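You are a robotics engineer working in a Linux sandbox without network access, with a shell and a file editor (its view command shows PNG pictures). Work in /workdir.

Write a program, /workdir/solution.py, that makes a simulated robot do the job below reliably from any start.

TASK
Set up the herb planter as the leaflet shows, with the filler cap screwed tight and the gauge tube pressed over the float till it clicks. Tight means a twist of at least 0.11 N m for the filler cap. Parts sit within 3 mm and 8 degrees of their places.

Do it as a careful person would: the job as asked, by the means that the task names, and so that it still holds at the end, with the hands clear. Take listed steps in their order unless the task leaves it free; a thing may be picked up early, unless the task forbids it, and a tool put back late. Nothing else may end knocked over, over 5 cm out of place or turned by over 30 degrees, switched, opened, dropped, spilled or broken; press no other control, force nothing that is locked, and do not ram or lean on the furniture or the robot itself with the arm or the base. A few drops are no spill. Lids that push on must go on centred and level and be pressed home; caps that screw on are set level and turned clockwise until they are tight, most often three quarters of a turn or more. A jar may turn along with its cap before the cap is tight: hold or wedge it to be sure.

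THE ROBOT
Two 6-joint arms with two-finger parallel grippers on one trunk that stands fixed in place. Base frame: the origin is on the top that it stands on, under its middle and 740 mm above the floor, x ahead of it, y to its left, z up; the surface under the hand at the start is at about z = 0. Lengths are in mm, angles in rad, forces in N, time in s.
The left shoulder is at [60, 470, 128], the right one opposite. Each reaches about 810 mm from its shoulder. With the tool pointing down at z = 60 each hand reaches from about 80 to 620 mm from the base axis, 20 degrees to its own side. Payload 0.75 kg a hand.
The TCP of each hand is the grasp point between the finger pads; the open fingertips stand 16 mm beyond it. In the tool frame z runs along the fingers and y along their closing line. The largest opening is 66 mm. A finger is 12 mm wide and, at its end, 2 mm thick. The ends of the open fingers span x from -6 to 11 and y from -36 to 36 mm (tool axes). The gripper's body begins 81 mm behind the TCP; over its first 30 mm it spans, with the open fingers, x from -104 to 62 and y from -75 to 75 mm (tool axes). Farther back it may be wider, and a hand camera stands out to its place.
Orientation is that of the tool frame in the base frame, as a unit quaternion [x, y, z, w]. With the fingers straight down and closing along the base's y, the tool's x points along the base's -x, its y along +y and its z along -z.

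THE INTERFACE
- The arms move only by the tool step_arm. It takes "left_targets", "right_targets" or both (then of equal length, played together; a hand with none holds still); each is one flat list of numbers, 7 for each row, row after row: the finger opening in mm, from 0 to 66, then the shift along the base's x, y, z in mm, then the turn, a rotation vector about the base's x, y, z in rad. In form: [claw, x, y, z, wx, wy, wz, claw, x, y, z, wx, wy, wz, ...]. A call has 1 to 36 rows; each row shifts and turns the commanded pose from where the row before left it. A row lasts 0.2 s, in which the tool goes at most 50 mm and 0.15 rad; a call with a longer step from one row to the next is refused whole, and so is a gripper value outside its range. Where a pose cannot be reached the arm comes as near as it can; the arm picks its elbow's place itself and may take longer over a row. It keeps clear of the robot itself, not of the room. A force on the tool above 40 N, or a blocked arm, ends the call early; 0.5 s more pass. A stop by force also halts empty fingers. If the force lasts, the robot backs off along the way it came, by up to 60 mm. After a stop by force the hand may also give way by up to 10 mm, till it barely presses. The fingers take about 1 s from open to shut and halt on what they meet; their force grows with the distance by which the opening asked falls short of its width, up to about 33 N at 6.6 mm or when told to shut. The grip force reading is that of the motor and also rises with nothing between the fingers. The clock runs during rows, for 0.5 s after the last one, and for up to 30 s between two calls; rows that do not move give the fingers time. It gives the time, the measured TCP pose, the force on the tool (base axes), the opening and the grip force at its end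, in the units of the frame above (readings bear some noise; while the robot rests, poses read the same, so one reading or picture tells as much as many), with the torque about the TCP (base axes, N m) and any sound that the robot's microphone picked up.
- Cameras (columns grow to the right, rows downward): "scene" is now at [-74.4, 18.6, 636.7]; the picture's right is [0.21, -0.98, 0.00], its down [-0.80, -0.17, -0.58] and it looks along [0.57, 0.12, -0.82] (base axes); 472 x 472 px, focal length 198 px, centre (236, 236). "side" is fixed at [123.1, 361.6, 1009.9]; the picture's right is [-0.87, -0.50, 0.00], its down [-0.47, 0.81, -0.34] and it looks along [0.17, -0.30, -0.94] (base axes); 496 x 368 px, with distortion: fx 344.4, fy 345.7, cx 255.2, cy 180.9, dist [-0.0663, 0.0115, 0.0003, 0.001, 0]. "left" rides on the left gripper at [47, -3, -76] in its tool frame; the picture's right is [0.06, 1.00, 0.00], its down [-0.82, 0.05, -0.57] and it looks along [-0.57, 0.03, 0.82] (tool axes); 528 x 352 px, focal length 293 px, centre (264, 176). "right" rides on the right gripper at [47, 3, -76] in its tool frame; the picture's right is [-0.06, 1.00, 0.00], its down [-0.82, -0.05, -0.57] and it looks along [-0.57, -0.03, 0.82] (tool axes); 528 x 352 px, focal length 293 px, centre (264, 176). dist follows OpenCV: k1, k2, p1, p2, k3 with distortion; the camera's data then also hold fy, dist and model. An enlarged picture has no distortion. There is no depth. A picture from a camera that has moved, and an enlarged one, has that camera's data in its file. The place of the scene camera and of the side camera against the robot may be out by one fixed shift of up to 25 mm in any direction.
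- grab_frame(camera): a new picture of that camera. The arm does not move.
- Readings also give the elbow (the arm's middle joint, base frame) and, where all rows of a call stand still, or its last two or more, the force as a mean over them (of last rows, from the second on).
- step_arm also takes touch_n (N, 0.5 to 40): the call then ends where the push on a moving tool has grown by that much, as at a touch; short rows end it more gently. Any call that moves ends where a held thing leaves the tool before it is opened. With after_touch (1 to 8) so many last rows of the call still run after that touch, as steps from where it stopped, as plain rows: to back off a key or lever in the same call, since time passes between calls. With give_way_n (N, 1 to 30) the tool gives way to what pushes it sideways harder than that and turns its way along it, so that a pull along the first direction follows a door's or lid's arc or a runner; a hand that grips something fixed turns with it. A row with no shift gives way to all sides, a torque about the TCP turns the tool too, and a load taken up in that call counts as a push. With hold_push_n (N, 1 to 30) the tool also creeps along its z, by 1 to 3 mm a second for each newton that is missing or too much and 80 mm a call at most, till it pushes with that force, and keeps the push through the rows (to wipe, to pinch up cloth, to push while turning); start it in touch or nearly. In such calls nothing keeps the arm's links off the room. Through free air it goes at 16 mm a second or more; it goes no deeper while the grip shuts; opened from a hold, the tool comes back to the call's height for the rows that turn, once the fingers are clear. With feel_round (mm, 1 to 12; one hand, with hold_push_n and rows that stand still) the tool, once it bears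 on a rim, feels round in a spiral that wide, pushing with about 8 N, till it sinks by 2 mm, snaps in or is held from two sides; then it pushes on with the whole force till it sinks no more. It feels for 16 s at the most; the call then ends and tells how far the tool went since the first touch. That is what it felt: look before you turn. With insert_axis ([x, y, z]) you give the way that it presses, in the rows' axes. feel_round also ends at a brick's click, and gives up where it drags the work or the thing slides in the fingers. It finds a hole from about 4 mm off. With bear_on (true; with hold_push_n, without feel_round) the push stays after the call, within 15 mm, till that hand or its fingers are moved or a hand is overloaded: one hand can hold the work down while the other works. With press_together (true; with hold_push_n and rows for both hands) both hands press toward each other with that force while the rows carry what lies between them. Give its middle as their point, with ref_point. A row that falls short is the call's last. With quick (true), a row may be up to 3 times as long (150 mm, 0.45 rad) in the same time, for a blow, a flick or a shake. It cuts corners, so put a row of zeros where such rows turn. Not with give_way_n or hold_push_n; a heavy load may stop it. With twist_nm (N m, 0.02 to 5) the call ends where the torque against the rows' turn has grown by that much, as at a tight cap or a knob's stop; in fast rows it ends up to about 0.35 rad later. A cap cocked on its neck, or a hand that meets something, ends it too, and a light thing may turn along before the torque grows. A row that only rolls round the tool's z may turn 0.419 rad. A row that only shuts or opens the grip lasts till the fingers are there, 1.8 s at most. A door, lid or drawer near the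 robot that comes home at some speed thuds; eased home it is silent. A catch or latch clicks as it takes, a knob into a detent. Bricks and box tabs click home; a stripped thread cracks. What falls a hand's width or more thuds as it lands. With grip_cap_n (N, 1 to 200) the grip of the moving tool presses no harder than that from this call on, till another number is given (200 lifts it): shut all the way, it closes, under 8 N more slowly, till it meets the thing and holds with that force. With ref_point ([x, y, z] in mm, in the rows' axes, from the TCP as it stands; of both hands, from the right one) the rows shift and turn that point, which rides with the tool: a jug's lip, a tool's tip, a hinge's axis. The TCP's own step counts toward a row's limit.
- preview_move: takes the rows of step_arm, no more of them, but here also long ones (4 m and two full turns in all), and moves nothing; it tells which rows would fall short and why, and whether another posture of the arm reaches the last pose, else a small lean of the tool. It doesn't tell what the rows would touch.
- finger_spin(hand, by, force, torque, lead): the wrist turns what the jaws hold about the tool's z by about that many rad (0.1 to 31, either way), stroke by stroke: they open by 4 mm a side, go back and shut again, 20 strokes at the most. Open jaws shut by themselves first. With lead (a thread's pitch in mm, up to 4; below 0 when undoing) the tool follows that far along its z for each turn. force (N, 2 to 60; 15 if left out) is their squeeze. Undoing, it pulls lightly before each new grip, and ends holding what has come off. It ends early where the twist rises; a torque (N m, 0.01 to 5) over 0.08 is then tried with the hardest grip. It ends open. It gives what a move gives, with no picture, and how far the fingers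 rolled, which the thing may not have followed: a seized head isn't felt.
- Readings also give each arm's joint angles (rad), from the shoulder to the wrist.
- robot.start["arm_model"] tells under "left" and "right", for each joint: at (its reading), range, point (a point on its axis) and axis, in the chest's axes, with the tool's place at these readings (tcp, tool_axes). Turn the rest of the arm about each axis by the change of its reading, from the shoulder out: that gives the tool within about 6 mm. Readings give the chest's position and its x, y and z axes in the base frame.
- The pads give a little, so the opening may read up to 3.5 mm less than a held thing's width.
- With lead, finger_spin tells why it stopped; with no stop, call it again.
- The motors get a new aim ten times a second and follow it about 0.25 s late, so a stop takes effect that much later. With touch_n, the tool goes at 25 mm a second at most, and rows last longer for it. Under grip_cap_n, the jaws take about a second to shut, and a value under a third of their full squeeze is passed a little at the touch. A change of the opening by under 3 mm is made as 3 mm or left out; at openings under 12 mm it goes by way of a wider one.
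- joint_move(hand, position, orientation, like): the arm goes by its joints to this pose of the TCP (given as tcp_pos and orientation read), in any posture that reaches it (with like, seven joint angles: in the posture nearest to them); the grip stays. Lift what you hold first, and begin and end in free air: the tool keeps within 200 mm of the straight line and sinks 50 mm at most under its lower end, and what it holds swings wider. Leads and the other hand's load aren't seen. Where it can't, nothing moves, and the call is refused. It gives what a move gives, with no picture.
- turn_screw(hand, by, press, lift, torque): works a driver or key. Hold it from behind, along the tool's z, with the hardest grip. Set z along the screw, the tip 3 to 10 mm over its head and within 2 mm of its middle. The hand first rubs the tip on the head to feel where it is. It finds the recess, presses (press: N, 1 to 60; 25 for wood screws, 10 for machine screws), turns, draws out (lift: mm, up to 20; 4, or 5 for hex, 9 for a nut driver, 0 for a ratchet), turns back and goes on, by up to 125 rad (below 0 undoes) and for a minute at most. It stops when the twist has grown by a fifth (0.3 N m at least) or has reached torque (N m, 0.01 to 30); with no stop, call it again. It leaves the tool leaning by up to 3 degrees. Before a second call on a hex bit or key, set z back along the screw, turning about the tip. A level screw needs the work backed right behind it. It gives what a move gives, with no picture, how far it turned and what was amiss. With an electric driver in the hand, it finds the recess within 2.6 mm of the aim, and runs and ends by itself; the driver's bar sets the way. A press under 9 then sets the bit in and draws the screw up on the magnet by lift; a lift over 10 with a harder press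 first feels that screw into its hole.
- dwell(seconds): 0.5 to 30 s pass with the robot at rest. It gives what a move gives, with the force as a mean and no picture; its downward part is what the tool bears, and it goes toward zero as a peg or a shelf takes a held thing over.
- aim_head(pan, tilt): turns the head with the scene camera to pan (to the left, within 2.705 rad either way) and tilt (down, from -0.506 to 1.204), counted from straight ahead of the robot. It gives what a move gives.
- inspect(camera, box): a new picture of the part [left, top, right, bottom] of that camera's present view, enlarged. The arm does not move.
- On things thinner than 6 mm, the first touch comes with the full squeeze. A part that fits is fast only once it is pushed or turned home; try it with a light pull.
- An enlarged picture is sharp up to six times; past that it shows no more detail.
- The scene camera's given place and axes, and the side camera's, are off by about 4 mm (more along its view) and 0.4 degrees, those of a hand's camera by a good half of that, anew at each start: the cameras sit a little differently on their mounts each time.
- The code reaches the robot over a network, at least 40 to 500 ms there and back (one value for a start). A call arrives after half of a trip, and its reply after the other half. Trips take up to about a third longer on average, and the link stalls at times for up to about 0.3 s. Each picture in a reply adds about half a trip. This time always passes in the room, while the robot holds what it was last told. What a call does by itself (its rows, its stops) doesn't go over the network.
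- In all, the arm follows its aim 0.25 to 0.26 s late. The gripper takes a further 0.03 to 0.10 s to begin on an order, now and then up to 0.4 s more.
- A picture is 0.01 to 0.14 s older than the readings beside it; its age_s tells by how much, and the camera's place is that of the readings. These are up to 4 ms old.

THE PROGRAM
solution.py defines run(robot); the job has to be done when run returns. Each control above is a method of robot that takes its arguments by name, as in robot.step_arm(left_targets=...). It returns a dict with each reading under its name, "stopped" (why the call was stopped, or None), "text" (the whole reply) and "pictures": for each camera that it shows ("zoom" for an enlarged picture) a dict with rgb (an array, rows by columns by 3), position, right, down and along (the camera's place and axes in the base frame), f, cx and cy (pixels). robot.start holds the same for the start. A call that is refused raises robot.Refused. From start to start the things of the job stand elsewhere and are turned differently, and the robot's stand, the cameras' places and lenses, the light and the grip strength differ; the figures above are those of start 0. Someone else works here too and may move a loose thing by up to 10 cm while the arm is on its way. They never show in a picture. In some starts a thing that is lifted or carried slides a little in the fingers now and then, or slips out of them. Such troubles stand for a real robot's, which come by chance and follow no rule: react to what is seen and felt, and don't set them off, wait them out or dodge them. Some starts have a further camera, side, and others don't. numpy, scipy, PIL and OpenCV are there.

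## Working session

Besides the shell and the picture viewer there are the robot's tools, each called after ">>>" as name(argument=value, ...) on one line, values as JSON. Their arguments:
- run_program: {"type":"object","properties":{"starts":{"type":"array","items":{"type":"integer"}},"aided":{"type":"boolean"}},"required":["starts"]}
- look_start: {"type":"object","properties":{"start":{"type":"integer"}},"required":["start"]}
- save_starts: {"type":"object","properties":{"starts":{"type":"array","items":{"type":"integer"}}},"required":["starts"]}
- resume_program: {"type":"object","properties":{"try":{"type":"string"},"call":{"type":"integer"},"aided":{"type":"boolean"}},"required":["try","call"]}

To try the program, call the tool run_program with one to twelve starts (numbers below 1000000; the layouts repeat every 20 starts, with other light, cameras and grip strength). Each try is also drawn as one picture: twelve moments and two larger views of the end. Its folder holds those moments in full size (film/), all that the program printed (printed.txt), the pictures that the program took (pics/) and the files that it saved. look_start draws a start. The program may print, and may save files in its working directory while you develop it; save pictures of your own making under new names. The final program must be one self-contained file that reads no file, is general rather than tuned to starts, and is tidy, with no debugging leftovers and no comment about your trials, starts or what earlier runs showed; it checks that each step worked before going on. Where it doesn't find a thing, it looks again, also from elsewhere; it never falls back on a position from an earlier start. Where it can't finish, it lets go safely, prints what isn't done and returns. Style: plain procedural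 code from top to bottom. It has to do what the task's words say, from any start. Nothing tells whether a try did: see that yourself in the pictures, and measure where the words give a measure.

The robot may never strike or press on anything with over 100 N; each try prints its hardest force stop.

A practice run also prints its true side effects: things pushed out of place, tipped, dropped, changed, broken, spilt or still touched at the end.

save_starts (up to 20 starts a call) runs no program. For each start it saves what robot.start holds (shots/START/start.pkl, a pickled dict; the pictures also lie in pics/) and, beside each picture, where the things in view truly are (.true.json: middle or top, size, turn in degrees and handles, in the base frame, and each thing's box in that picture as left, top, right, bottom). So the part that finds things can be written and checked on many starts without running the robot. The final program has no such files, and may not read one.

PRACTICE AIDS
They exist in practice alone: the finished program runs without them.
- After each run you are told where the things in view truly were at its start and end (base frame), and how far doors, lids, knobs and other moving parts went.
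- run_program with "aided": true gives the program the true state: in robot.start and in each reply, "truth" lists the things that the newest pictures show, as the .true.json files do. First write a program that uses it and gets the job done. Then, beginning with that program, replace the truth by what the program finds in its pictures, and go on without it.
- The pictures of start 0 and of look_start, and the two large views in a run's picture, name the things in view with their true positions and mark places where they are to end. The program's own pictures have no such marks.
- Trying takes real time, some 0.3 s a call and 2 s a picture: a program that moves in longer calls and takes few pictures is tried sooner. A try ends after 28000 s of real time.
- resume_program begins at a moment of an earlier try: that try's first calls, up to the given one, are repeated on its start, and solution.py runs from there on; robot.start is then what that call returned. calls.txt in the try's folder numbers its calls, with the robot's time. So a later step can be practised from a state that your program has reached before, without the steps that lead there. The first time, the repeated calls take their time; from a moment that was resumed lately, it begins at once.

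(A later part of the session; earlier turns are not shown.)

```bash
cd /workdir && cat dev/src/01_head.py dev/src/02_shapes.py dev/src/03_state.py
```

```text
"""Sets up the herb planter as its leaflet shows: cap, pots, markers, cloches, float, gauge tube.

Every thing has a small shape model whose outline is fitted to the pictures. One Kalman filter
holds the poses of the things and the errors of the arms and cameras. Lengths are in mm, angles
in rad, and poses are 4 x 4 matrices; a thing's origin is the middle of its foot.
"""
import cv2
import numpy as np
from scipy.spatial import ConvexHull

HANDS = ("left", "right")
UP = np.array([0.0, 0.0, 1.0])

# The leaflet, in the planter's axes: x runs toward the two necks, y toward the marker slots.
COLOURS = ("orange", "blue", "yellow")
BAYS = (-105.0, -35.0, 35.0)
HOLE_Y, SLOT_Y = -16.0, 37.0
NECK, COLLAR = (110.0, -26.0), (110.0, 29.0)
DECK, SLOT_TOP, NECK_TOP, COLLAR_TOP = 56.0, 70.0, 66.0, 64.0
TRAY_FLOOR = 5.0
LEAD, STROKE, TWIST = 3.0, 1.5, 0.17

# For each kind: radius and height, and the share of its outline that a picture needs to show.
# For the parts also: width and force of the grip, height of the fingertips on the part, and the
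# heights of its foot where it clears its place, where it passes the rim and where it comes to rest.
KINDS = {
    "planter": dict(radius=155, height=70, need=0.45),
    "leaflet": dict(radius=250, height=265, need=0.4),
    "cap": dict(radius=16, height=16.3, need=0.44, width=32, force=15, hold=4, entry=66, rim=66, rest=62.4),
    "pot": dict(radius=24.5, height=60, need=0.5, width=49, force=11, hold=36, entry=56, rim=56, rest=22),
    "marker": dict(radius=19, height=80, need=0.55, width=5.5, force=200, hold=62, entry=70, rim=70, rest=56),
    "cloche": dict(radius=28.5, height=64, need=0.42, width=15, force=15, hold=53, entry=82, rim=68, rest=56),
    "float": dict(radius=8, height=59, need=0.5, width=12, force=11, hold=44, entry=64, rim=57, rest=44),
    "tube": dict(radius=11, height=66, need=0.24, width=22, force=15, hold=49, entry=103, rim=64, rest=57),
}
FOOTPRINTS = {"planter": ((0, 0), (145, 56)), "leaflet": ((400, 0), (400, 210))}

# The arms: joints in use, half the dead band that friction gives each, and the gripper.
JOINTS = [0, 1, 3, 4, 5, 6]
DEAD_BAND = np.array([1.5, 11.0, 6.0, 2.5, 3.5, 2.0]) * 1e-3
SAG = np.array([0.0, 12.0, 8.0, 10.0, 10.0, 0.0]) * 1e-3
OPEN, FINGERTIP = 66.0, 16.0
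PAD = np.array([0.5, 0.0, 11.0])


class Trouble(Exception):
    """A step did not work out."""


# ---------------------------------------------------------------- geometry

def turn(vector):
    return cv2.Rodrigues(np.array(vector, float))[0]


def pose(place, axes=np.eye(3)):
    frame = np.eye(4)
    frame[:3, :3], frame[:3, 3] = axes, place
    return frame


def upright(place, yaw):
    return pose(place, turn(yaw * UP))


def inverse(frame):
    return pose(-frame[:3, 3] @ frame[:3, :3], frame[:3, :3].T)


def apply(frame, points):
    return np.asarray(points, float) @ frame[:3, :3].T + frame[:3, 3]


def shifted(frame, shift):
    return pose(frame[:3, 3] + shift, frame[:3, :3])


def nudged(frame, step):
    """The pose shifted by step[:3] and turned about its own origin by step[3:]."""
    return pose(frame[:3, 3] + step[:3], turn(step[3:]) @ frame[:3, :3])


def gap(target, frame):
    """The step that nudges frame onto target."""
    axes = target[:3, :3] @ frame[:3, :3].T
    spin = (axes - axes.T)[[2, 0, 1], [1, 2, 0]] / 2
    if np.trace(axes) < 2.9999:
        spin = cv2.Rodrigues(axes)[0].ravel()
    return np.concatenate([target[:3, 3] - frame[:3, 3], spin])


def length(vector):
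    return np.linalg.norm(vector, axis=-1)


def wrap(angle):
    return (angle + np.pi) % (2 * np.pi) - np.pi


def heading(vector):
    return np.arctan2(vector[1], vector[0])


def lean(frame):
    return np.arccos(np.clip(frame[2, 2], -1, 1))


# ---------------------------------------------------------------- shapes

def lathe(*profile, at=(0.0, 0.0)):
    """Corners of a round body from its (radius, height) pairs."""
    angles = np.linspace(0, 2 * np.pi, 40, endpoint=False)
    return np.vstack([np.c_[at[0] + r * np.cos(angles), at[1] + r * np.sin(angles), np.full(40, z)]
                      for r, z in profile])


def block(half_x, half_y, *heights, at=(0.0, 0.0)):
    """Points round the edges of a box."""
    steps = np.linspace(-1, 1, 15)
    rim = [(x, y) for x in steps for y in steps if max(abs(x), abs(y)) == 1]
    return np.array([(at[0] + x * half_x, at[1] + y * half_y, z) for z in heights for x, y in rim])


def piece(corners, cue=None, role="solid", samples=48):
    """A convex piece. A solid hides what is behind it; a hole, a ring and glass do not."""
    made = dict(corners=corners, cue=cue, role=role, samples=samples)
    if role == "solid":
        made["planes"] = np.unique(ConvexHull(corners).equations.round(4), axis=0)
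        made["middle"] = corners.mean(0)
        made["reach"] = length(corners - made["middle"]).max()
    return made


def shape(kind, colour=None):
    if kind == "cap":
        return [piece(lathe((16.15, 0.0), (16.15, 14.9), (14.9, 16.25)), "knurl", samples=90)]
    if kind == "pot":
        return [piece(lathe((24.65, 33.8), (24.7, 45.2), (23.9, 46.2)), colour, samples=90),
                piece(lathe((17.2, 0.0), (23.0, 33.8)), colour, samples=80),
                piece(lathe((21.3, 46.2)), colour, "hole"),
                piece(lathe((9, 52), (15, 56), (15, 60)), role="glass")]
    if kind == "marker":
        return [piece(block(18.6, 2.9, 56.8, 79.8), colour, samples=70),
                piece(block(6.78, 2.82, 0.0, 57.8), colour, samples=110)]
    if kind == "cloche":
        return [piece(lathe((7.35, 51.1), (7.9, 63.2), (6.9, 64.2)), "green", samples=70),
                piece(lathe((28.0, 2.2)), "band", "ring", samples=70),
                piece(lathe((28.15, 1), (27.5, 32), (27.1, 39), (25.2, 45), (19.9, 49), (10, 51)), "dome", "glass", 90)]
    if kind == "float":
        return [piece(lathe((6.3, 44.0), (6.3, 54.7), (3.3, 59.0)), "red", samples=70),
                piece(lathe((8.0, 0.3), (8.0, 17.5), (4.3, 22.2)), "cork", samples=60),
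                piece(lathe((2.6, 21), (2.6, 44)))]
    if kind == "tube":
        return ([piece(lathe((11.4, z)), "line", "ring") for z in (33.9, 46.3, 58.6)]
                + [piece(lathe((11.3, 63.7)), "band", "ring"),
                   piece(lathe((11.2, 0.0), (11.2, 65.3)), "glass", "glass", samples=60)])
    if kind == "leaflet":
        sheet = [(depth + 0.577 * z, y, z) for depth in (0, 2) for y in np.linspace(-210, 210, 22)
                 for z in np.linspace(3, 263, 14)]
        return [piece(np.array(sheet), "paper", samples=200)]
    pieces = [piece(block(145.05, 56.05, DECK - 5.7, DECK), "white", samples=220),
              piece(block(143, 54, 0, DECK - 6)),
              piece(lathe((7.7, NECK_TOP - 0.3), at=NECK), "white", "hole", samples=24),
              piece(lathe((11.25, COLLAR_TOP - 0.3), at=COLLAR), "white", "hole", samples=36),
              piece(lathe((11, DECK), (11, NECK_TOP - 0.5), at=NECK)),
              piece(lathe((14.5, DECK), (14.5, COLLAR_TOP - 0.5), at=COLLAR))]
    for x in BAYS:
        pieces += [piece(lathe((22, DECK), (22, DECK - 5.7), at=(x, HOLE_Y)), "white", "hole", samples=40),
                   piece(block(7.2, 3.2, SLOT_TOP, at=(x, SLOT_Y)), "white", "hole", samples=24),
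                   piece(block(10.5, 6.5, DECK, SLOT_TOP - 0.2, at=(x, SLOT_Y)))]
    return pieces


def gripper_shape(opening):
    """Fingers, their slides and the gripper's body, in tool axes."""
    finger = np.array([(6.9, 0.36, 17.06), (-2.47, -0.03, 16.15), (6.9, 2.05, 17.06), (-2.47, 2.05, 16.15),
                       (16.88, 4.67, -30), (-19.37, 4.67, -30), (16.88, 20.8, -30), (-19.37, 26.77, -30)])
    root = block(22, 13, -81, -29, at=(-1, 18))
    slide = block(21, 18, -81, -36, at=(6, 24))
    pieces = [piece(block(83, 75, -200, -82, at=(-21, 0)))]
    for side in (-1, 1):
        for corners, cue in ((finger, "black"), (root, None), (slide, None)):
            pieces.append(piece((corners + [0, opening / 2, 0]) * [1, side, 1], cue, samples=140))
    return pieces


# ---------------------------------------------------------------- what is known

# An arm's share of the filter: joint offsets, flex, stand, camera mount, and this posture's play.
OFFSET, FLEX, STAND, MOUNT, PLAY = (np.arange(6) + 6 * k for k in range(5))
ARM_DOUBT = np.array([0.015, 0.025, 0.025, 0.04, 0.04, 0.07] + [0.01, 0.015, 0.04, 0.04, 0.03, 0.03]
                     + [0.7] * 3 + [0.002] * 3 + [2.5] * 3 + [0.005] * 3 + [0.0006] * 6)


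def camera_axes(picture):
    u, _, v = np.linalg.svd(np.c_[picture["right"], picture["down"], picture["along"]])
    return pose(picture["position"], u @ v)


def new_arm(start, hand, first):
    model = start["arm_model"][hand]
    points = np.array(model["point"])[JOINTS]
    signs = np.where([1, 0, 0, 1, 0, 1], np.sign(model["axis"][0][2]), 1.0)
    upper = points[2] - points[1]
    outward = turn(signs[0] * model["at"][0] * UP)[:, 0]
    tool = pose(start[hand + "_tcp_pos"], np.array(model["tool_axes"]).T)
    return dict(slots=first + np.arange(30), signs=signs, limits=np.array(model["range"])[JOINTS],
                shoulder=points[1] + np.round(start["chest position"]), upper=length(upper),
                bend=np.arctan2(upper @ outward, upper[2]) - model["at"][1],
                fore=length(points[4] - points[2]), wrist=length(model["tcp"] - points[4]),
                mount=inverse(tool) @ camera_axes(start["pictures"][hand]),
                wound=np.zeros(6), grip=OPEN, parked=False)


def new_world(robot):
    start = robot.start
    world = dict(robot=robot, things={}, white={}, scene=np.arange(60, 66), clicks=0,
                 arms={hand: new_arm(start, hand, 30 * k) for k, hand in enumerate(HANDS)},
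                 lens=dict(start["pictures"]))
    listed = [(kind, kind, None) for kind in ("planter", "leaflet", "cap", "float", "tube")]
    for number, colour in enumerate(COLOURS, 1):
        listed += [(colour + " pot", "pot", colour), (colour + " marker", "marker", colour),
                   (f"cloche {number}", "cloche", None)]
    for k, (name, kind, colour) in enumerate(listed):
        world["things"][name] = dict(KINDS[kind], name=name, kind=kind, pieces=shape(kind, colour),
                                     slots=66 + 6 * k + np.arange(6), pose=None, on=None,
                                     in_holder=kind in ("marker", "float", "tube"))
    doubt = np.concatenate([ARM_DOUBT, ARM_DOUBT, [13] * 3, [0.008] * 3, np.zeros(6 * len(listed))])
    world["state"], world["cov"] = np.zeros(len(doubt)), np.diag(doubt ** 2)
    take_readings(world, start)
    for arm in world["arms"].values():
        arm["goal"] = arm["joints"]
    return world


def take_readings(world, reply):
    world["reply"] = reply
    for hand, arm in world["arms"].items():
        joints = np.array(reply[hand + "_joint angles"])[JOINTS] * arm["signs"]
        frame, rates = forward(arm, joints)
        rest = reply[hand + "_tcp_pos"] - frame[:3, 3]
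        arm["joints"] = joints + rates[:3].T @ np.linalg.solve(rates[:3] @ rates[:3].T + 1e5 * np.eye(3), rest)
        arm["opening"] = reply[hand + "_width"]


def forward(arm, joints):
    """The tool's pose at these joint angles, and how it changes with each of them."""
    waist = turn(joints[0] * UP)
    side = waist[:, 1]
    fore = turn((joints[1] + joints[2]) * side) @ waist
    rolled = fore @ turn(joints[3] * UP)
    axes = rolled @ turn([0, joints[4], 0]) @ turn(joints[5] * UP)
    elbow = arm["shoulder"] + arm["upper"] * turn((joints[1] + arm["bend"]) * side)[:, 2]
    wrist = elbow + arm["fore"] * fore[:, 2]
    tcp = wrist + arm["wrist"] * axes[:, 2]
    spins = np.array([UP, side, side, fore[:, 2], rolled[:, 1], axes[:, 2]])
    levers = tcp - np.array([arm["shoulder"], arm["shoulder"], elbow, wrist, wrist, wrist])
    return pose(tcp, axes), np.vstack([np.cross(spins, levers).T, spins.T])


def backward(arm, frame):
    """Joint angles for a tool pose, elbow up; a pose too far off gives a stretched arm."""
    reach = frame[:3, 3] - arm["wrist"] * frame[:3, 2] - arm["shoulder"]
    upper, fore = arm["upper"], arm["fore"]
    fold = np.arccos(np.clip((reach @ reach - upper ** 2 - fore ** 2) / (2 * upper * fore), -1, 1))
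    pitch = np.arctan2(length(reach[:2]), reach[2]) - np.arctan2(fore * np.sin(fold), upper + fore * np.cos(fold))
    rest = (turn(heading(reach) * UP) @ turn([0, pitch + fold, 0])).T @ frame[:3, :3]
    return np.array([heading(reach), pitch - arm["bend"], fold + arm["bend"], heading(rest[:, 2]),
                     lean(rest), np.arctan2(rest[2, 1], -rest[2, 0])])


def loads(frame, rates, offset=(0, 0, -120)):
    """How hard a weight at this point of the tool pulls on each joint, for a lever of 300 mm."""
    return -(rates[2] + np.cross(rates[3:].T, frame[:3, :3] @ offset)[:, 2]) / 300


def tool_pose(world, hand, joints=None, state=None):
    """Where the tool truly is at these readings."""
    arm = world["arms"][hand]
    joints = arm["joints"] if joints is None else joints
    errors = (world["state"] if state is None else state)[arm["slots"]]
    frame, rates = forward(arm, joints)
    weight = loads(frame, rates)
    bent = joints + errors[OFFSET] + errors[PLAY]
    bent[1:5] += errors[FLEX[:4]] * weight[1:5]
    bent[3:5] += errors[FLEX[4:]] * (loads(frame, rates, (-30, 0, -120)) - weight)[3:5]
    return nudged(pose(arm["shoulder"]), errors[STAND]) @ shifted(forward(arm, bent)[0], -arm["shoulder"])


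def joints_for(world, hand, frame):
    """The readings at which the tool truly has this pose."""
    arm = world["arms"][hand]
    wanted = backward(arm, frame)
    joints = wanted.copy()
    for _ in range(3):
        joints += wrap(wanted - backward(arm, tool_pose(world, hand, joints)))
    return joints


def camera_pose(world, camera, state=None):
    state = world["state"] if state is None else state
    if camera == "scene":
        return nudged(camera_axes(world["lens"]["scene"]), state[world["scene"]])
    return tool_pose(world, camera, state=state) @ mount_pose(world, camera, state)


def mount_pose(world, hand, state):
    arm = world["arms"][hand]
    return nudged(arm["mount"], state[arm["slots"][MOUNT]])


def own_pose(world, thing, state=None):
    """A thing's pose on what bears it: the table, the planter or a hand."""
    state = world["state"] if state is None else state
    return nudged(thing["pose"], state[thing["slots"]]) if len(thing["slots"]) else thing["pose"]


def thing_pose(world, thing, state=None):
    frame = own_pose(world, thing, state)
    if thing["on"] in HANDS:
        return tool_pose(world, thing["on"], state=state) @ frame
    if thing["on"] == "planter":
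        return own_pose(world, world["things"]["planter"], state) @ frame
    return frame


def forget(world, slots, doubt):
    world["state"][slots] = 0
    world["cov"][slots, :] = 0
    world["cov"][:, slots] = 0
    loosen(world, slots, doubt)


def loosen(world, slots, doubt):
    """Adds doubt: a list of deviations, or a matrix whose columns are independent errors."""
    doubt = np.diag(doubt) if np.ndim(doubt) == 1 else doubt
    world["cov"][np.ix_(slots, slots)] += doubt @ doubt.T


def assume(world, thing, on, frame, doubt):
    thing["on"], thing["pose"] = on, frame
    forget(world, thing["slots"], doubt)


def seen_from(world, camera, thing, state):
    """A thing's pose in a camera's axes, and how it changes with the state."""
    def relative(values):
        if thing["on"] == camera:
            return inverse(mount_pose(world, camera, values)) @ own_pose(world, thing, values)
        return inverse(camera_pose(world, camera, values)) @ thing_pose(world, thing, values)

    shares = {"scene": world["scene"], "planter": world["things"]["planter"]["slots"], None: [],
              **{hand: arm["slots"] for hand, arm in world["arms"].items()}}
    frame, rates = relative(state), np.zeros((6, len(state)))
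    for slot in {*thing["slots"], *shares[camera], *shares[thing["on"]]}:
        moved = state.copy()
        moved[slot] += 1e-4
        rates[:, slot] = gap(relative(moved), frame) / 1e-4
    return frame, rates


def absorb(world, camera, thing, fit, limit=np.inf):
    """Kalman update from a fitted outline; a fit that is too much of a surprise is left out."""
    state, cov = world["state"], world["cov"]
    size = max(thing["radius"], thing["height"] / 2)
    flaws = fit["rows"] @ np.c_[np.diag([0.08] * 3 + [0.12 / size] * 3), np.append(fit["frame"][:3, 3], [0] * 3) * 0.2 / size]
    noise = np.eye(6) + flaws @ flaws.T
    guess = state
    for _ in range(3):
        frame, rates = seen_from(world, camera, thing, guess)
        rates = fit["rows"] @ rates
        news = rates @ (guess - state) - fit["rest"] - fit["rows"] @ gap(frame, fit["frame"])
        spread = np.linalg.inv(rates @ cov @ rates.T + noise)
        gain = cov @ rates.T @ spread
        guess, before = state + gain @ news, guess
        if np.abs(guess - before).max() < 0.5:
            break
    fit["surprise"] = news @ spread @ news
    if fit["surprise"] > limit:
        return False
    keep = np.eye(len(state)) - gain @ rates
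    world["state"], world["cov"] = guess, keep @ cov @ keep.T + gain @ noise @ gain.T
    return True
```

```bash
cd /workdir && cat dev/src/04_vision.py dev/src/05_motion.py
```

```text
# ---------------------------------------------------------------- outlines in pictures

# For each cue: the mix of red, green and blue that stands out, a good contrast in that mix, the
# half width of a ring (0 for an edge), the outline's roughness, and the test for its colour.
CUES = {
    "white": ((0, 0.3, 0.7), 30, 0, 0.11, lambda r, g, b: (b > 0.6 * r) & (r > 0.75 * g) & (b > 40)),
    "paper": ((-1, 0, 1), 14, 0, 0.11, lambda r, g, b: (b > 0.72 * r) & (r > 0.9 * g) & (b > 40)),
    "black": ((-0.4, -0.4, -0.2), 24, 0, 0.11, lambda r, g, b: (r < 85) & (r < 1.45 * b + 10) & (g < 1.25 * r + 4)),
    "knurl": ((-0.4, -0.4, -0.2), 24, 0, 0.28, lambda r, g, b: (r < 85) & (r < 1.45 * b + 10) & (g < 1.25 * r + 4)),
    "orange": ((1, -1, 0), 22, 0, 0.11, lambda r, g, b: (g < 0.6 * r) & (g > 0.2 * r) & (b < 0.42 * r) & (r > 30)),
    "yellow": ((0, 1, -1), 25, 0, 0.11, lambda r, g, b: (b < 0.48 * g) & (g > 0.62 * r) & (g < 1.05 * r) & (r > 30)),
    "blue": ((-1, 0, 1), 25, 0, 0.11, lambda r, g, b: (b > 1.4 * r + 4) & (b > 1.1 * g)),
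    "red": ((1, -1, 0), 35, 0, 0.14, lambda r, g, b: (g < 0.42 * r) & (b > 0.4 * g) & (r > 25)),
    "green": ((-1, 1, 0), 12, 0, 0.16, lambda r, g, b: (g > 1.18 * r) & (b > 0.65 * g) & (b < 1.1 * g) & (g > 22)),
    "cork": ((1, 0, -1), 20, 0, 0.16, lambda r, g, b: (r > 1.45 * b) & (g > 0.5 * r)),
    "glass": ((-2, 1, 0), 14, 0, 0.11, lambda r, g, b: r < 1.6 * b),
    "dome": ((-1.5, 0.5, 0), 18, 0, 0.25, lambda r, g, b: (r < 1.5 * g) & (g > 22)),
    "band": ((-2, 1.2, 0), 12, 2.4, 0.3, lambda r, g, b: g > 0.9 * r),
    "line": ((-1, -0.5, 1), 10, 1.2, 0.18, lambda r, g, b: b > 0.7 * r),
}


def take_view(world, camera, point=None, radius=None):
    """A picture, enlarged to this radius round a point if one is given."""
    robot, lens = world["robot"], world["lens"][camera]
    size = np.array(lens["rgb"].shape[1::-1])
    share = 1.0
    if point is not None:
        point = apply(inverse(camera_pose(world, camera)), point)
        share = np.clip(2 * radius * lens["f"] / max(point[2], 1) / size[1], 1 / 6, 1)
    if share > 0.9:
        picture = robot.grab_frame(camera=camera)["pictures"][camera]
    else:
        corner = np.clip(pixels(lens, point) - share * size / 2, 0, size * (1 - share))
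        box = [int(v) for v in (*corner, *(corner + share * size))]
        picture = robot.inspect(camera=camera, box=box)["pictures"]["zoom"]
    return dict(picture, camera=camera, cues={})


def pixels(view, points):
    return points[..., :2] / np.maximum(points[..., 2:], 1) * view["f"] + [view["cx"] - 0.5, view["cy"] - 0.5]


def sample(image, places):
    places = places.astype(np.float32)
    return cv2.remap(image, places[..., 0], places[..., 1], cv2.INTER_LINEAR, borderMode=cv2.BORDER_REPLICATE)


def cue_images(world, view, cue, blur):
    """The picture in the cue's mix of colours, and a weight where it has the cue's colour, larger in shade."""
    if (cue, blur) not in view["cues"]:
        rgb = cv2.GaussianBlur(view["rgb"].astype(np.float32), (0, 0), 0.8) / world["white"].get(view["camera"], 1)
        mix, *_, test = CUES[cue]
        fits = test(*rgb.transpose(2, 0, 1)) / np.clip(cv2.blur(rgb.max(2), (11, 11)) / 110 + 0.15, 0.45, 1)
        fits[[0, -1]] = fits[:, [0, -1]] = 0
        view["cues"][cue, blur] = cv2.GaussianBlur(rgb @ np.float32(mix), (0, 0), blur + 0.01), fits
    return view["cues"][cue, blur]


def gripper(world, hand):
    arm = world["arms"][hand]
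    if abs(arm.get("shaped", -1) - arm["opening"]) > 0.15:
        arm["shaped"], arm["pieces"] = arm["opening"], gripper_shape(arm["opening"])
    return dict(name=hand, kind="gripper", pieces=arm["pieces"], slots=[], pose=np.eye(4), on=hand, in_holder=False,
                radius=40.0, height=0.0, need=0.55)


def hidden(solid, eye, points, margin, beyond=1.0):
    """Which lines of sight from the eye to the points pass through the solid, grown by a margin."""
    rays = points - eye
    result = length(np.cross(solid["middle"] - eye, rays)) < (solid["reach"] + 3) * length(rays)
    if result.any():
        slope = rays[result] @ solid["planes"][:, :3].T + 1e-9
        cross = (margin - solid["planes"] @ np.append(eye, 1)) / slope
        enter = np.where(slope < 0, cross, 0).max(1)
        result[result] = enter < np.minimum(np.where(slope > 0, cross, beyond).min(1), beyond)
    return result


def piece_outline(part, frame, eye):
    """Points along a piece's outline (own axes) and their outward normals in the picture."""
    corners = part["corners"]
    if part["role"] == "hole" and corners[0, 2] != corners[-1, 2]:
        top, bottom = np.split(corners, 2)
        corners = np.where((((eye - top) * (top - top.mean(0))).sum(1) > 0)[:, None], top, bottom)
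    seen = apply(frame, corners)
    corners, seen = corners[seen[:, 2] > 8], seen[seen[:, 2] > 8]
    if len(seen) < 4:
        return np.zeros((0, 3)), np.zeros((0, 2))
    flat = seen[:, :2] / seen[:, 2:]
    begin = cv2.convexHull((flat * 1000).astype(np.float32), returnPoints=False).ravel()
    end = np.roll(begin, -1)
    spans = length(corners[end] - corners[begin]) + 1e-9
    along = (np.arange(part["samples"]) + 0.5) / part["samples"] * spans.sum()
    edge = np.searchsorted(np.cumsum(spans), along)
    back = ((np.cumsum(spans)[edge] - along) / spans[edge])[:, None]
    normals = (flat[end] - flat[begin])[edge] @ [[0, -1], [1, 0]]
    normals *= (-1 if part["role"] == "hole" else 1) / (length(normals)[:, None] + 1e-12)
    return back * corners[begin[edge]] + (1 - back) * corners[end[edge]], normals


def outline(view, thing, frame, screens=()):
    """The visible outline of a thing at this pose in the camera's axes: (cue, points, normals) each."""
    eye = inverse(frame)[:3, 3]
    parts = [part for part in thing["pieces"] if part["cue"]]
    traced = [piece_outline(part, frame, eye) for part in parts]
    points, normals = (np.vstack(arrays) for arrays in zip(*traced))
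    owner = np.repeat(np.arange(len(parts)), [len(found) for found, _ in traced])
    cues = np.array([part["cue"] for part in parts])[owner]
    keep = points[:, 2] > (24 if thing["in_holder"] else -25)
    facing = np.abs((points * (eye - points))[:, :2].sum(1)) > 0.5 * length(points[:, :2]) * length((eye - points)[:, :2])
    keep &= facing | np.array([part["role"] != "ring" for part in parts])[owner]
    for solid in thing["pieces"]:
        if solid["role"] == "solid":
            other = np.array([part is not solid and part["role"] != "hole" for part in parts])[owner]
            alike = other & (cues == solid["cue"])
            keep[other] &= ~hidden(solid, eye, points[other], -0.2)
            keep[alike] &= ~hidden(solid, eye, points[alike], 0.3, 3.0)
    for solid, placed in screens:
        keep[keep] = ~hidden(solid, placed[:3, 3], apply(placed @ frame, points[keep]), 1.0)
    if screens:
        places = pixels(view, apply(frame, points))
        keep &= ((places > 4) & (places < np.array(view["rgb"].shape[1::-1]) - 5)).all(1)
    return [(cue, points[keep & (cues == cue)], normals[keep & (cues == cue)]) for cue in sorted(set(cues[keep]))]


def screens_for(world, camera, thing):
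    """The solids that may hide a thing, each with the camera's pose in its axes."""
    eye = camera_pose(world, camera)
    screens = []
    for other in [*world["things"].values(), *(gripper(world, hand) for hand in HANDS)]:
        if other["name"] != thing["name"] and other["pose"] is not None:
            placed = inverse(thing_pose(world, other)) @ eye
            screens += [(part, placed) for part in other["pieces"] if part["role"] == "solid"]
    return screens


def response(world, view, cue, places, normals, scale, span):
    """How well the cue shows at these pixels, 1 for a good contrast; scale is in pixels a mm."""
    contrast, ring = CUES[cue][1:3]
    image, fits = cue_images(world, view, cue, int(ring * scale / 2) / 2)
    step = normals * max(span, ring * scale)
    inner, outer = sample(image, places - step), sample(image, places + step)
    if ring:
        rise = sample(image, places) - (inner + outer) / 2 - np.abs(inner - outer) / 2
        return rise * sample(fits, places) / contrast
    return (inner - outer) * sample(fits, places - step - normals) / contrast


def slide(world, view, thing, frame, shifts, step, screens=()):
    """Tries the outline at each shift (camera axes); gives the best score and its pose."""
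    scores, count = np.zeros(len(shifts)), 0
    for cue, points, normals in outline(view, thing, frame, screens):
        seen = apply(frame, points[::2])
        scale = view["f"] / np.median(seen[:, 2])
        places = pixels(view, seen + shifts[:, None])
        scores += np.clip(response(world, view, cue, places, normals[::2], scale, max(1.5, step * scale)), -0.5, 1).sum(1)
        count += len(seen)
    best = np.argmax(scores - 1e-3 * length(shifts))
    return scores[best] / (count + 5), shifted(frame, shifts[best])


def grid(axes, reach, step):
    """Shifts over a square that two axes span."""
    ticks = np.arange(-int(reach / step), int(reach / step) + 1) * step
    return np.stack(np.meshgrid(ticks, ticks), -1).reshape(-1, 2) @ axes


def edges_near(world, view, traced, frame, reach):
    """For each point of an outline: the offset in pixels to its edge, that edge's strength,
    the offset's rate of change with the pose and with a swelling of the outline, and its noise."""
    found = []
    for cue, points, normals in traced:
        seen = apply(frame, points)
        scale = view["f"] / seen[:, 2]
        half = np.ceil(max(2.5, reach * np.median(scale)))
        ticks = np.arange(-half - 0.5, half + 0.6, 0.5)
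        places = pixels(view, seen)[:, None] + normals[:, None] * ticks[:, None]
        values = response(world, view, cue, places, normals[:, None], np.median(scale), 1.5)
        peak = 1 + np.argmax((values * np.exp(-0.5 * (ticks / half) ** 2))[:, 1:-1], 1)
        for _ in range(2):
            near = np.take_along_axis(values, peak[:, None] + [-1, 0, 1], 1)
            peak = np.clip(peak + np.argmax(near, 1) - 1, 1, len(ticks) - 2)
        before, top, after = np.take_along_axis(values, peak[:, None] + [-1, 0, 1], 1).T
        offsets = ticks[peak] + np.clip((before - after) / np.minimum(before - 2 * top + after, -1e-6), -1, 1) / 4
        across = np.c_[normals, -(normals * seen[:, :2]).sum(1) / seen[:, 2]] * scale[:, None]
        rates = np.c_[across, np.cross(seen - frame[:3, 3], across), 0.3 + 0.08 * scale]
        found.append((offsets, np.where(top >= np.maximum(before, after), top, 0), rates,
                      0.35 + scale * CUES[cue][3]))
    return [np.concatenate(column) for column in zip(*found)]


def fit_outline(world, view, thing, frame, prior, screens, reaches=(3.0, 2.0, 1.2, 0.8)):
    """Pulls a thing's outline onto the picture's edges. Gives the pose in the camera's axes,
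    the share of the outline that is borne out, and what the picture tells about that pose."""
    stiffness = np.eye(7)
    stiffness[:6, :6] = np.linalg.inv(prior)
    first, swell = frame, 0.0
    for reach in reaches:
        traced = outline(view, thing, frame, screens)
        if sum(len(points) for _, points, _ in traced) < 14:
            return None
        offsets, strength, rates, sigma = edges_near(world, view, traced, frame, reach)
        tolerance = sigma * max(1.0, 1.2 * reach)
        offsets, step = offsets - swell * rates[:, 6], np.zeros(7)
        for _ in range(6):
            weights = np.clip(2 * strength - 0.6, 0, 1) / (1 + ((offsets - rates @ step) / tolerance) ** 2) ** 2 / sigma ** 2
            step = np.linalg.solve(rates.T @ (rates * weights[:, None]) + stiffness,
                                   rates.T @ (weights * offsets) - stiffness @ np.append(gap(frame, first), swell))
        frame, swell = nudged(frame, step[:6]), swell + step[6]
    misses = rates @ step - offsets
    system = np.c_[rates[:, 6], rates[:, :6], misses] * np.sqrt(weights)[:, None]
    system = np.linalg.qr(np.vstack([system, [1, 0, 0, 0, 0, 0, 0, swell]]), mode="r")
    good = (strength > 0.35) & (np.abs(misses) < 1.5 * sigma)
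    return dict(frame=frame, rows=system[1:7, 1:7], rest=system[1:7, 7], support=good.sum() / (len(good) + 4),
                count=good.sum())


def fit_near(world, view, thing, slack=0.0):
    """Fits a thing near where it is believed to be, or up to slack farther off."""
    camera = view["camera"]
    frame, rates = seen_from(world, camera, thing, world["state"])
    prior = rates @ world["cov"] @ rates.T
    screens = screens_for(world, camera, thing)
    reach = min(3.5 * np.sqrt(np.linalg.eigvalsh(prior[:3, :3])[-1]) + 2.5, 45) + slack
    step = max(0.8, reach / 28)
    axes = np.eye(3)[:2] if thing["on"] == camera else camera_pose(world, camera)[:2, :3]
    score, frame = slide(world, view, thing, frame, grid(axes, reach, step), step, screens)
    prior = 4 * prior + np.diag([0.3] * 3 + [0.003] * 3) ** 2
    prior[:3, :3] += 4 * axes.T @ axes
    reaches = (8.0, 5.0) if reach > 12 and thing["kind"] == "planter" else ()
    return fit_outline(world, view, thing, frame, prior, screens, reaches + (3.0, 2.0, 1.2, 0.8)) if score > 0.1 else None


# ---------------------------------------------------------------- moving

def command(world, control, **arguments):
    """Calls a control of the robot, takes in its readings and tells why it stopped, if it did."""
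    before = {hand: arm["joints"] for hand, arm in world["arms"].items()}
    take_readings(world, getattr(world["robot"], control)(**arguments))
    for hand, arm in world["arms"].items():
        moved = np.abs(arm["joints"] - before[hand])
        forget(world, arm["slots"][PLAY[moved > 0.0007]], ARM_DOUBT[PLAY[moved > 0.0007]])
        loosen(world, arm["slots"][OFFSET], [0.0008 * min(moved.max(), 1)] * 6)
    world["clicks"] += any(sound in str(world["reply"].get("heard")) for sound in ("click", "snap"))
    return world["reply"]["stopped"]


def aim_for(arm):
    """The pose to ask for so that the joints rest at their goal against friction and sag."""
    frame, rates = forward(arm, arm["goal"])
    return forward(arm, arm["goal"] + arm["wound"] - SAG * loads(frame, rates))[0]


def play(world, hand, steps, **options):
    """Sends the steps as rows, and two more for the arm to come to rest; tells why it stopped, if it did."""
    arm, rows = world["arms"][hand], []
    arm["parked"] = False
    for step in [*steps, np.zeros(6), np.zeros(6)]:
        parts = int(max(length(step[:3]) / 49, length(step[3:]) / 0.148)) + 1
        rows += [[arm["grip"], *(step / parts)]] * parts
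    for first in range(0, len(rows), 36):
        stopped = command(world, "step_arm", **{hand + "_targets": np.ravel(rows[first:first + 36]).tolist()}, **options)
        if stopped or "hold_push_n" in options:
            let_be(arm)
            return stopped
    return None


def drive(world, hand, path):
    """Takes the joints along a path, a row for each point."""
    arm, steps = world["arms"][hand], []
    for joints in path:
        before = aim_for(arm)
        moving = np.abs(joints - arm["goal"]) > 0.0008
        arm["wound"] = np.where(moving, DEAD_BAND * np.sign(joints - arm["goal"]), arm["wound"])
        arm["goal"] = np.where(moving, joints, arm["goal"])
        steps.append(gap(aim_for(arm), before))
    stopped = play(world, hand, steps)
    if stopped:
        raise Trouble(stopped)


def relax(world, hand, **options):
    """Takes the strain out of the arm where it stands."""
    arm = world["arms"][hand]
    before = aim_for(arm)
    let_be(arm)
    play(world, hand, [gap(aim_for(arm), before)], **options)


def let_be(arm):
    """Takes the arm's present posture as its goal."""
    arm["goal"], arm["wound"] = arm["joints"], np.zeros(6)


def joint_room(arm, joints):
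    """How far the joints are from their limits and the elbow from being stretched."""
    return min((joints - arm["limits"][:, 0]).min(), (arm["limits"][:, 1] - joints).min(),
               joints[2] - arm["bend"] - 0.3, joints[4] - 0.2)


def line(world, hand, frame, pace=36.0, trust=1.0):
    """Moves the tool straight to a pose, by up to pace mm a row, with a soft start and end.
    The share trust of what it then falls short is taken for the arm's lasting lag."""
    arm = world["arms"][hand]
    first, last = arm["goal"], joints_for(world, hand, frame)
    if joint_room(arm, last) < -0.05:
        raise Trouble(f"the {hand} hand does not reach there")
    begin, end = forward(arm, first)[0], forward(arm, last)[0]
    step = gap(end, begin)
    count = int(max(length(step[:3]) / pace, length(step[3:]) / 0.125, np.abs(last - first).max() / 0.14)) + 2
    speeds = np.minimum(np.minimum(np.arange(1, count + 1) / 2, np.arange(count, 0, -1) / 3), 1)
    path = [backward(arm, pose(begin[:3, 3] + share * step[:3], forward(arm, first + share * (last - first))[0][:3, :3]))
            for share in np.cumsum(speeds) / speeds.sum()]
    drive(world, hand, path)
    arm["goal"] = arm["goal"] + trust * (arm["joints"] - arm["goal"])


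def settle(world, hand, frame, point=(0, 0, FINGERTIP), within=1.0):
    """Corrects the tool in free air till a point of it is in place."""
    for _ in range(4):
        here = tool_pose(world, hand)
        if length((apply(frame, point) - apply(here, point)) * [1, 1, 0.6]) < within and length(gap(frame, here)[3:]) < 0.02:
            break
        line(world, hand, frame, pace=10, trust=0.5)


def set_grip(world, hand, opening, force=200):
    arm = world["arms"][hand]
    arm["grip"] = float(min(opening, OPEN))
    play(world, hand, [np.zeros(6)], grip_cap_n=force)


def held_by(world, hand):
    return next((thing for thing in world["things"].values() if thing["on"] == hand), None)


def within_reach(arm, frame):
    """The pose, drawn in toward the shoulder as far as the arm needs."""
    reach = frame[:3, 3] - arm["wrist"] * frame[:3, 2] - arm["shoulder"]
    most = np.sqrt((0.965 * (arm["upper"] + arm["fore"])) ** 2 - reach[2] ** 2)
    return shifted(frame, reach * [1, 1, 0] * min(most / length(reach[:2]) - 1, 0))


def raised(world, hand, frame, below):
    """The pose lifted till all that hangs so far below the TCP passes over the things on the table."""
    tops = [thing_pose(world, thing)[2, 3] + thing["height"] for thing in world["things"].values()
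            if thing["pose"] is not None and thing["on"] not in HANDS and thing["kind"] != "leaflet"]
    return within_reach(world["arms"][hand], shifted(frame, UP * max(max(tops + [90]) + 22 + below - frame[2, 3], 0)))


def travel(world, hand, frame):
    """Moves up, across and down to a pose."""
    load = held_by(world, hand)
    below = length(own_pose(world, load)[:3, 3]) if load else FINGERTIP
    stops = [raised(world, hand, tool_pose(world, hand), below), raised(world, hand, frame, below), frame]
    for stop in stops:
        if length(gap(stop, tool_pose(world, hand)) * [1, 1, 1, 100, 100, 100]) > 8:
            line(world, hand, stop)


def tool_axes(yaw, tilt):
    """Fingers down, the camera looking toward the heading yaw, and the fingers tilted that way."""
    return turn(yaw * UP) @ np.diag([-1.0, 1, -1]) @ turn([0, -tilt, 0])


def park(world, hand):
    """Takes an empty hand aside, to where its camera watches the planter."""
    arm = world["arms"][hand]
    if arm["parked"]:
        return
    side = np.sign(arm["shoulder"][1])
    planter = world["things"]["planter"]
    middle = np.array([350.0, 140 * side, 0]) if planter["pose"] is None else thing_pose(world, planter)[:3, 3]
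    place = np.array([340, middle[1] + 400 * side, 250])
    travel(world, hand, pose(place, tool_axes(heading(middle - place), 0.5)))
    if arm["grip"] < OPEN:
        set_grip(world, hand, OPEN)
    arm["parked"] = True
```

```bash
cd /workdir && cat dev/src/06_find.py dev/src/07_plan.py
```

```text
# ---------------------------------------------------------------- finding things

def borne_out(thing, fit, margin=0.0):
    return fit is not None and fit["support"] > thing["need"] + margin and fit["count"] > 18


def known_parts(world):
    return [thing for thing in world["things"].values() if "hold" in thing and thing["pose"] is not None]


def middle_of(world, thing):
    return apply(thing_pose(world, thing), UP * thing["height"] / 2)


def balance(world, view, fit):
    """Takes a camera's colour cast and brightness from the planter's white deck."""
    spots = np.array([(x, y, DECK) for x in range(-135, 90, 5) for y in (-48, 16)], float)
    colours = sample(view["rgb"].astype(np.float32), pixels(view, apply(fit["frame"], spots))[None])[0]
    world["white"][view["camera"]] = np.percentile(colours, 65, axis=0).astype(np.float32) / [165, 160, 150]
    view["cues"].clear()


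def see(world, view, thing, slack=0.0):
    """Updates what is known from a thing's outline in a picture; tells whether it showed there."""
    camera = view["camera"]
    fit = fit_near(world, view, thing, slack)
    if not borne_out(thing, fit):
        return False
    if thing["kind"] == "planter" and camera not in world["white"]:
        balance(world, view, fit)
    if absorb(world, camera, thing, fit, 30):
        return True
    if not borne_out(thing, fit, 0.12) or thing["kind"] == "gripper":
        return False
    loosen(world, thing["slots"], [6, 6, 0, 0, 0, 0.05] if thing["on"] is None else [4, 4, 4, 0.08, 0.08, 0.08])
    if camera in HANDS:
        loosen(world, world["arms"][camera]["slots"][OFFSET], [0.002] * 6)
    fit = fit_near(world, view, thing, slack)
    return borne_out(thing, fit) and absorb(world, camera, thing, fit, 60)


def free_of_things(world, thing, places):
    """How much room a thing would have at each of these places on the table."""
    room = np.full(len(places), 1e3)
    for other in world["things"].values():
        if other is not thing and other["pose"] is not None and other["on"] is None:
            local = apply(inverse(thing_pose(world, other)), places)[:, :2]
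            middle, half = FOOTPRINTS.get(other["kind"], (0, 0))
            distance = length(np.maximum(np.abs(local - middle) - half, 0))
            room = np.minimum(room, distance - (0 if other["kind"] in FOOTPRINTS else other["radius"]))
    return room


def scan(world, view, thing, rests, middle, reach):
    """The best fit of a thing, resting in one of these ways, within reach of a point on the table."""
    eye = camera_pose(world, view["camera"])
    step = 8.0 if thing["kind"] in FOOTPRINTS else 2.0
    cell = grid(np.eye(3)[:2], 25 * step, step)
    tried = []
    for place in grid(np.eye(3)[:2], reach + 25 * step, 50 * step) + [*middle[:2], 0]:
        shifts = cell[(free_of_things(world, thing, place + cell) > 3) & (np.abs((place + cell)[:, :2] - middle[:2]) < reach).all(1)]
        if len(shifts):
            tried += [slide(world, view, thing, inverse(eye) @ shifted(rest, place), shifts @ eye[:3, :3], step)
                      for rest in rests]
    axes = np.kron(np.eye(2), eye[:3, :3])
    prior = axes.T @ np.diag([3 * step, 3 * step, 8, 0.015, 0.015, 0.2]) ** 2 @ axes
    screens = screens_for(world, view["camera"], thing)
    reaches = (2.0 * step, 1.5 * step, step, 0.6 * step, 1.5, 0.8)
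    fits = [fit_outline(world, view, thing, frame, prior, screens, reaches)
            for score, frame in sorted(tried, key=lambda pair: -pair[0])[:6] if score > 0.1]
    return max((fit for fit in fits if borne_out(thing, fit)), key=lambda fit: fit["support"] * fit["count"], default=None)


def find(world, thing, tiles, level=None):
    """Searches pictures, each given with the middle and reach of its area, for a standing thing."""
    yaws = {"planter": range(0, 360, 9), "leaflet": range(-12, 13, 4), "marker": range(-120, -59, 15)}
    sure = {"planter": 0.1, "leaflet": 3.0}.get(thing["kind"], 1.0)
    level, unsure = (TRAY_FLOOR / 2, TRAY_FLOOR / 2) if level is None else (level, 0.5 * sure)
    rests = [upright(level * UP, np.radians(yaw)) for yaw in yaws.get(thing["kind"], [0])]
    if thing["kind"] == "planter" and thing["pose"] is not None:
        rests = [rest for rest in rests if rest[:3, 0] @ thing["pose"][:3, 0] > 0.7]
    fits = [(scan(world, view, thing, rests, middle, reach), view) for view, middle, reach in tiles]
    fit, view = max(fits, key=lambda pair: pair[0]["support"] * pair[0]["count"] if pair[0] else 0)
    if fit is None:
        return False
    frame = camera_pose(world, view["camera"]) @ fit["frame"]
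    assume(world, thing, None, upright([*frame[:2, 3], level], heading(frame[:3, 0])),
           [30, 30, unsure, 0.01 * sure, 0.01 * sure, 0.1 * (thing["kind"] in yaws)])
    if thing["kind"] == "planter" and view["camera"] not in world["white"]:
        balance(world, view, fit)
    return absorb(world, view["camera"], thing, fit)


def scene_tiles(world, middles, reach):
    return [(take_view(world, "scene", [*middle[:2], 35], 1.3 * reach), np.array(middle), reach) for middle in middles]


def survey(world):
    """Finds the planter, the leaflet and the parts with the scene camera."""
    things = world["things"]
    for hand in HANDS:
        park(world, hand)
    if not find(world, things["planter"], scene_tiles(world, [(350, 80)], 260), 0):
        raise Trouble("the planter is not to be seen")
    middle = thing_pose(world, things["planter"])[:2, 3]
    see(world, take_view(world, "scene", middle_of(world, things["planter"]), 170), things["planter"])
    find(world, things["leaflet"], [(take_view(world, "scene", [580, middle[1], 130], 380), [550, middle[1]], 190)], 0)
    tiles = scene_tiles(world, [(350, middle[1] + side) for side in (-420, -260, 240, 400)], 148)
    for thing in things.values():
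        if "hold" in thing:
            find(world, thing, tiles, TRAY_FLOOR)
    world["tray spots"] = np.array([middle_of(world, thing) for thing in known_parts(world)])


def sight_pose(world, hand, eye, point, roll):
    """The tool pose that puts the hand's camera at eye, with the point in front of the fingertips."""
    ray = (point - eye) / length(point - eye)
    axes = turn(roll * ray) @ tool_axes(heading(ray), np.arccos(-ray[2]) - 0.3)
    return within_reach(world["arms"][hand], pose(eye - axes @ world["arms"][hand]["mount"][:3, 3], axes))


def look_about(world, hand):
    """Fits the fingers and all that stands in the hand's whole picture."""
    view = take_view(world, hand)
    seen = see(world, view, world["things"]["planter"], 0 if hand in world["white"] else 50)
    if hand in world["white"]:
        see(world, view, gripper(world, hand))
        for thing in known_parts(world):
            if length(middle_of(world, thing) - tool_pose(world, hand)[:3, 3]) < 330:
                seen |= see(world, view, thing)
    return seen


def calibrate(world, hand):
    """Learns an arm's errors by looking at the planter and the parts from several postures."""
    shoulder = world["arms"][hand]["shoulder"]
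    planter = middle_of(world, world["things"]["planter"])
    parts = [middle_of(world, thing) for thing in known_parts(world)]
    tray = np.mean(sorted(parts + [planter], key=lambda place: length(place - shoulder))[:5], 0)
    look_about(world, hand)
    for point, short, height, roll in ((planter, 260, 360, 0), (planter, 130, 330, 1.3), (planter, 190, 300, -1.3),
                                       (tray, 60, 310, -1.3), (tray, 100, 290, 0), (tray, 30, 310, 1.3)):
        inward = (shoulder - point)[:2]
        eye = np.append(point[:2] + inward / length(inward) * max(short, length(inward) - 500), height)
        line(world, hand, sight_pose(world, hand, eye, point, roll))
        look_about(world, hand)
    park(world, hand)
    look_about(world, hand)


def look_at(world, camera, thing, slack=0.0):
    radius = max(thing["radius"], thing["height"] / 2) + 18 + slack
    return see(world, take_view(world, camera, middle_of(world, thing), radius), thing, slack)


def search(world, thing):
    """Looks for a thing anew: with the scene camera, then with the hands from several places."""
    level, reach = (0, 260) if thing["kind"] == "planter" else (None, 148)
    areas = [(x, y) for y in (450, 225, 0, -225, -400) for x in (230, 450)]
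    free = [hand for hand in HANDS if not held_by(world, hand)]
    for hand in free:
        park(world, hand)
    if thing["pose"] is not None:
        last = middle_of(world, thing)[:2]
        areas.sort(key=lambda area: length(last - area))
        if find(world, thing, scene_tiles(world, [last], reach), level):
            return
    if find(world, thing, scene_tiles(world, areas, reach), level):
        return
    for x, y in areas:
        hand = HANDS[y < 100]
        if hand in free:
            travel(world, hand, sight_pose(world, hand, np.array([x - 60, y, 330]), np.array([x, y, 0]), 0))
            found = find(world, thing, [(take_view(world, hand), np.array([x, y]), reach)], level)
            park(world, hand)
            if found:
                return
    raise Trouble(f"the {thing['name']} is not to be seen")


# ---------------------------------------------------------------- choosing grips

def grip_pose(thing, yaw, tilt):
    """The tool's pose in a thing's axes when it grips that thing."""
    axes = tool_axes(yaw, tilt)
    lowest = min(axes[2] @ (-3, 0, FINGERTIP), axes[2] @ (7, 0, FINGERTIP + 1))
    return pose([*-axes[:2] @ PAD, thing["hold"] - lowest], axes)


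def grip_width(thing, grip):
    return 37.0 if thing["kind"] == "marker" and abs(grip[0, 1]) > 0.7 else thing["width"]


def obstacles(world, thing, near):
    """Points on all that a hand has to stay clear of, near a place, while it handles a thing."""
    others = [other for other in world["things"].values() if other is not thing and other["pose"] is not None]
    points = [apply(thing_pose(world, other), np.vstack([part["corners"] for part in other["pieces"]])[::2])
              for other in others]
    points = np.vstack(points + [lathe((50, 40), *((25, z) for z in range(80, 400, 40)))[::4]])
    return points[length((points - near)[:, :2]) < 230]


def strain(world, hand, frames, solids, points):
    """How near a hand comes to its limits or to obstacles at these poses; infinite where it can't be."""
    arm, worst = world["arms"][hand], 0.0
    corners = np.vstack([solid["corners"] for solid in solids[:1] + solids[2:4] + solids[5:]])
    for frame in frames:
        joints = backward(arm, frame) - world["state"][arm["slots"][OFFSET]]
        room = min(joint_room(arm, joints), 2.9 - abs(joints[5]))
        if room < 0.1:
            return np.inf
        local = apply(inverse(frame), points)
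        clear = min((local @ solid["planes"][:, :3].T + solid["planes"][:, 3]).max(1).min(initial=40) for solid in solids)
        clear = min(clear, apply(frame, corners)[:, 2].min() - 20)
        if clear < 1:
            return np.inf
        worst = max(worst, 0.2 / min(room, 0.6) + 5 / min(clear, 15) + 0.1 * abs(joints[5]))
    return worst


def backed_off(frame, distance):
    return shifted(frame, -distance * frame[:3, 2])


def seat_of(thing):
    """A part's place on the planter."""
    words = thing["name"].split()
    if thing["kind"] in ("pot", "marker"):
        place = BAYS[COLOURS.index(words[0])], SLOT_Y if thing["kind"] == "marker" else HOLE_Y
    elif thing["kind"] == "cloche":
        place = BAYS[int(words[1]) - 1], HOLE_Y
    else:
        place = NECK if thing["kind"] == "cap" else COLLAR
    return dict(on="planter", holder=False, pose=pose([*place, thing["rest"]]))


def rise_of(thing, seat):
    """How far over a seat a thing has to come before it goes down."""
    return thing["entry"] - thing["rest"] if seat["on"] == "planter" else 15.0 * seat["holder"]


def seat_pose(world, seat, yaw=0.0):
    frame = seat["pose"] @ upright((0, 0, 0), yaw)
    return thing_pose(world, world["things"]["planter"]) @ frame if seat["on"] == "planter" else frame


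def best_turn(world, hand, thing, grip, seat):
    """The least strain with which a thing, gripped so, is set on a seat, and its turn there."""
    points = obstacles(world, thing, seat_pose(world, seat)[:3, 3])
    points = points[points[:, 2] > (DECK + 1 if seat["on"] == "planter" else 0)]
    solids = gripper_shape(grip_width(thing, grip) + 10)
    options = []
    for yaw in np.radians(range(0, 360, 180 if thing["kind"] == "marker" else 15)):
        frame = seat_pose(world, seat, yaw) @ grip
        over = shifted(frame, (rise_of(thing, seat) + 12) * UP)
        high = raised(world, hand, over, length(grip[:3, 3]))
        frames = [over, frame, high]
        if thing["kind"] == "cap" and seat["on"]:
            frames += [seat_pose(world, seat, yaw - turned) @ grip for turned in np.linspace(0, STROKE, 5)]
        options.append((strain(world, hand, frames, solids, points) + length(gap(high, over)[:2]) / 15, yaw))
    return min(options)


def plan_carry(world, thing, hand, seat, frame):
    """The least strain with which a hand brings a thing from a pose to a seat, and the grip for it."""
    points = obstacles(world, thing, frame[:3, 3])
    points = points[points[:, 2] > (DECK + 1 if thing["on"] == "planter" else 0)]
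    best = np.inf, None
    for tilt in (0.0,) if thing["kind"] == "cap" else (0.0, 0.15, 0.3, 0.45, 0.6):
        for yaw in np.radians(range(0, 360, 90 if thing["kind"] == "marker" else 15)):
            grip = grip_pose(thing, yaw, tilt)
            if yaw == 0 or thing["kind"] == "marker":
                placing = best_turn(world, hand, thing, grip, seat)[0] + 6 * (tilt - 0.1) ** 2
                placing += 0.5 * (grip_width(thing, grip) != thing["width"])
                solids = gripper_shape(min(grip_width(thing, grip) + 22, OPEN))
            if placing < best[0]:
                frames = [shifted(frame @ grip, 45 * UP), frame @ grip, backed_off(frame @ grip, 55)]
                cost = placing + strain(world, hand, frames, solids, points)
                best = (cost, grip) if cost < best[0] else best
    return best


def free_spot(world, thing):
    """A seat on the bare table that both hands reach."""
    spots = grid(np.eye(3)[:2], 200, 10) + [300, 0, 0]
    room = np.minimum(free_of_things(world, thing, spots) - 65, length(spots) - 175)
    room = np.minimum(room, length((spots[:, None] - world["tray spots"])[..., :2]).min(1) - 120)
    reach = np.max([length(spots - arm["shoulder"]) for arm in world["arms"].values()], 0)
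    return dict(on=None, holder=False, pose=pose(spots[np.argmin(reach - 10 * np.minimum(room, 0))]))


def plan_route(world, thing, seat):
    """Hand, grip and seat of the next carry: straight to the seat, or to where the other hand takes over."""
    frame, spot = thing_pose(world, thing), free_spot(world, thing)
    routes = [(*plan_carry(world, thing, hand, seat, frame), hand, seat) for hand in HANDS]
    if thing["kind"] != "marker" and min(route[0] for route in routes) > 3.0:
        for hand, other in (HANDS, HANDS[::-1]):
            cost, grip = plan_carry(world, thing, hand, spot, frame)
            if cost < np.inf:
                routes.append((cost + plan_carry(world, thing, other, seat, spot["pose"])[0], grip, hand, spot))
    cost, grip, hand, seat = min(routes, key=lambda route: route[0])
    if cost == np.inf:
        raise Trouble("no grip brings it to its place")
    return hand, grip, seat
```

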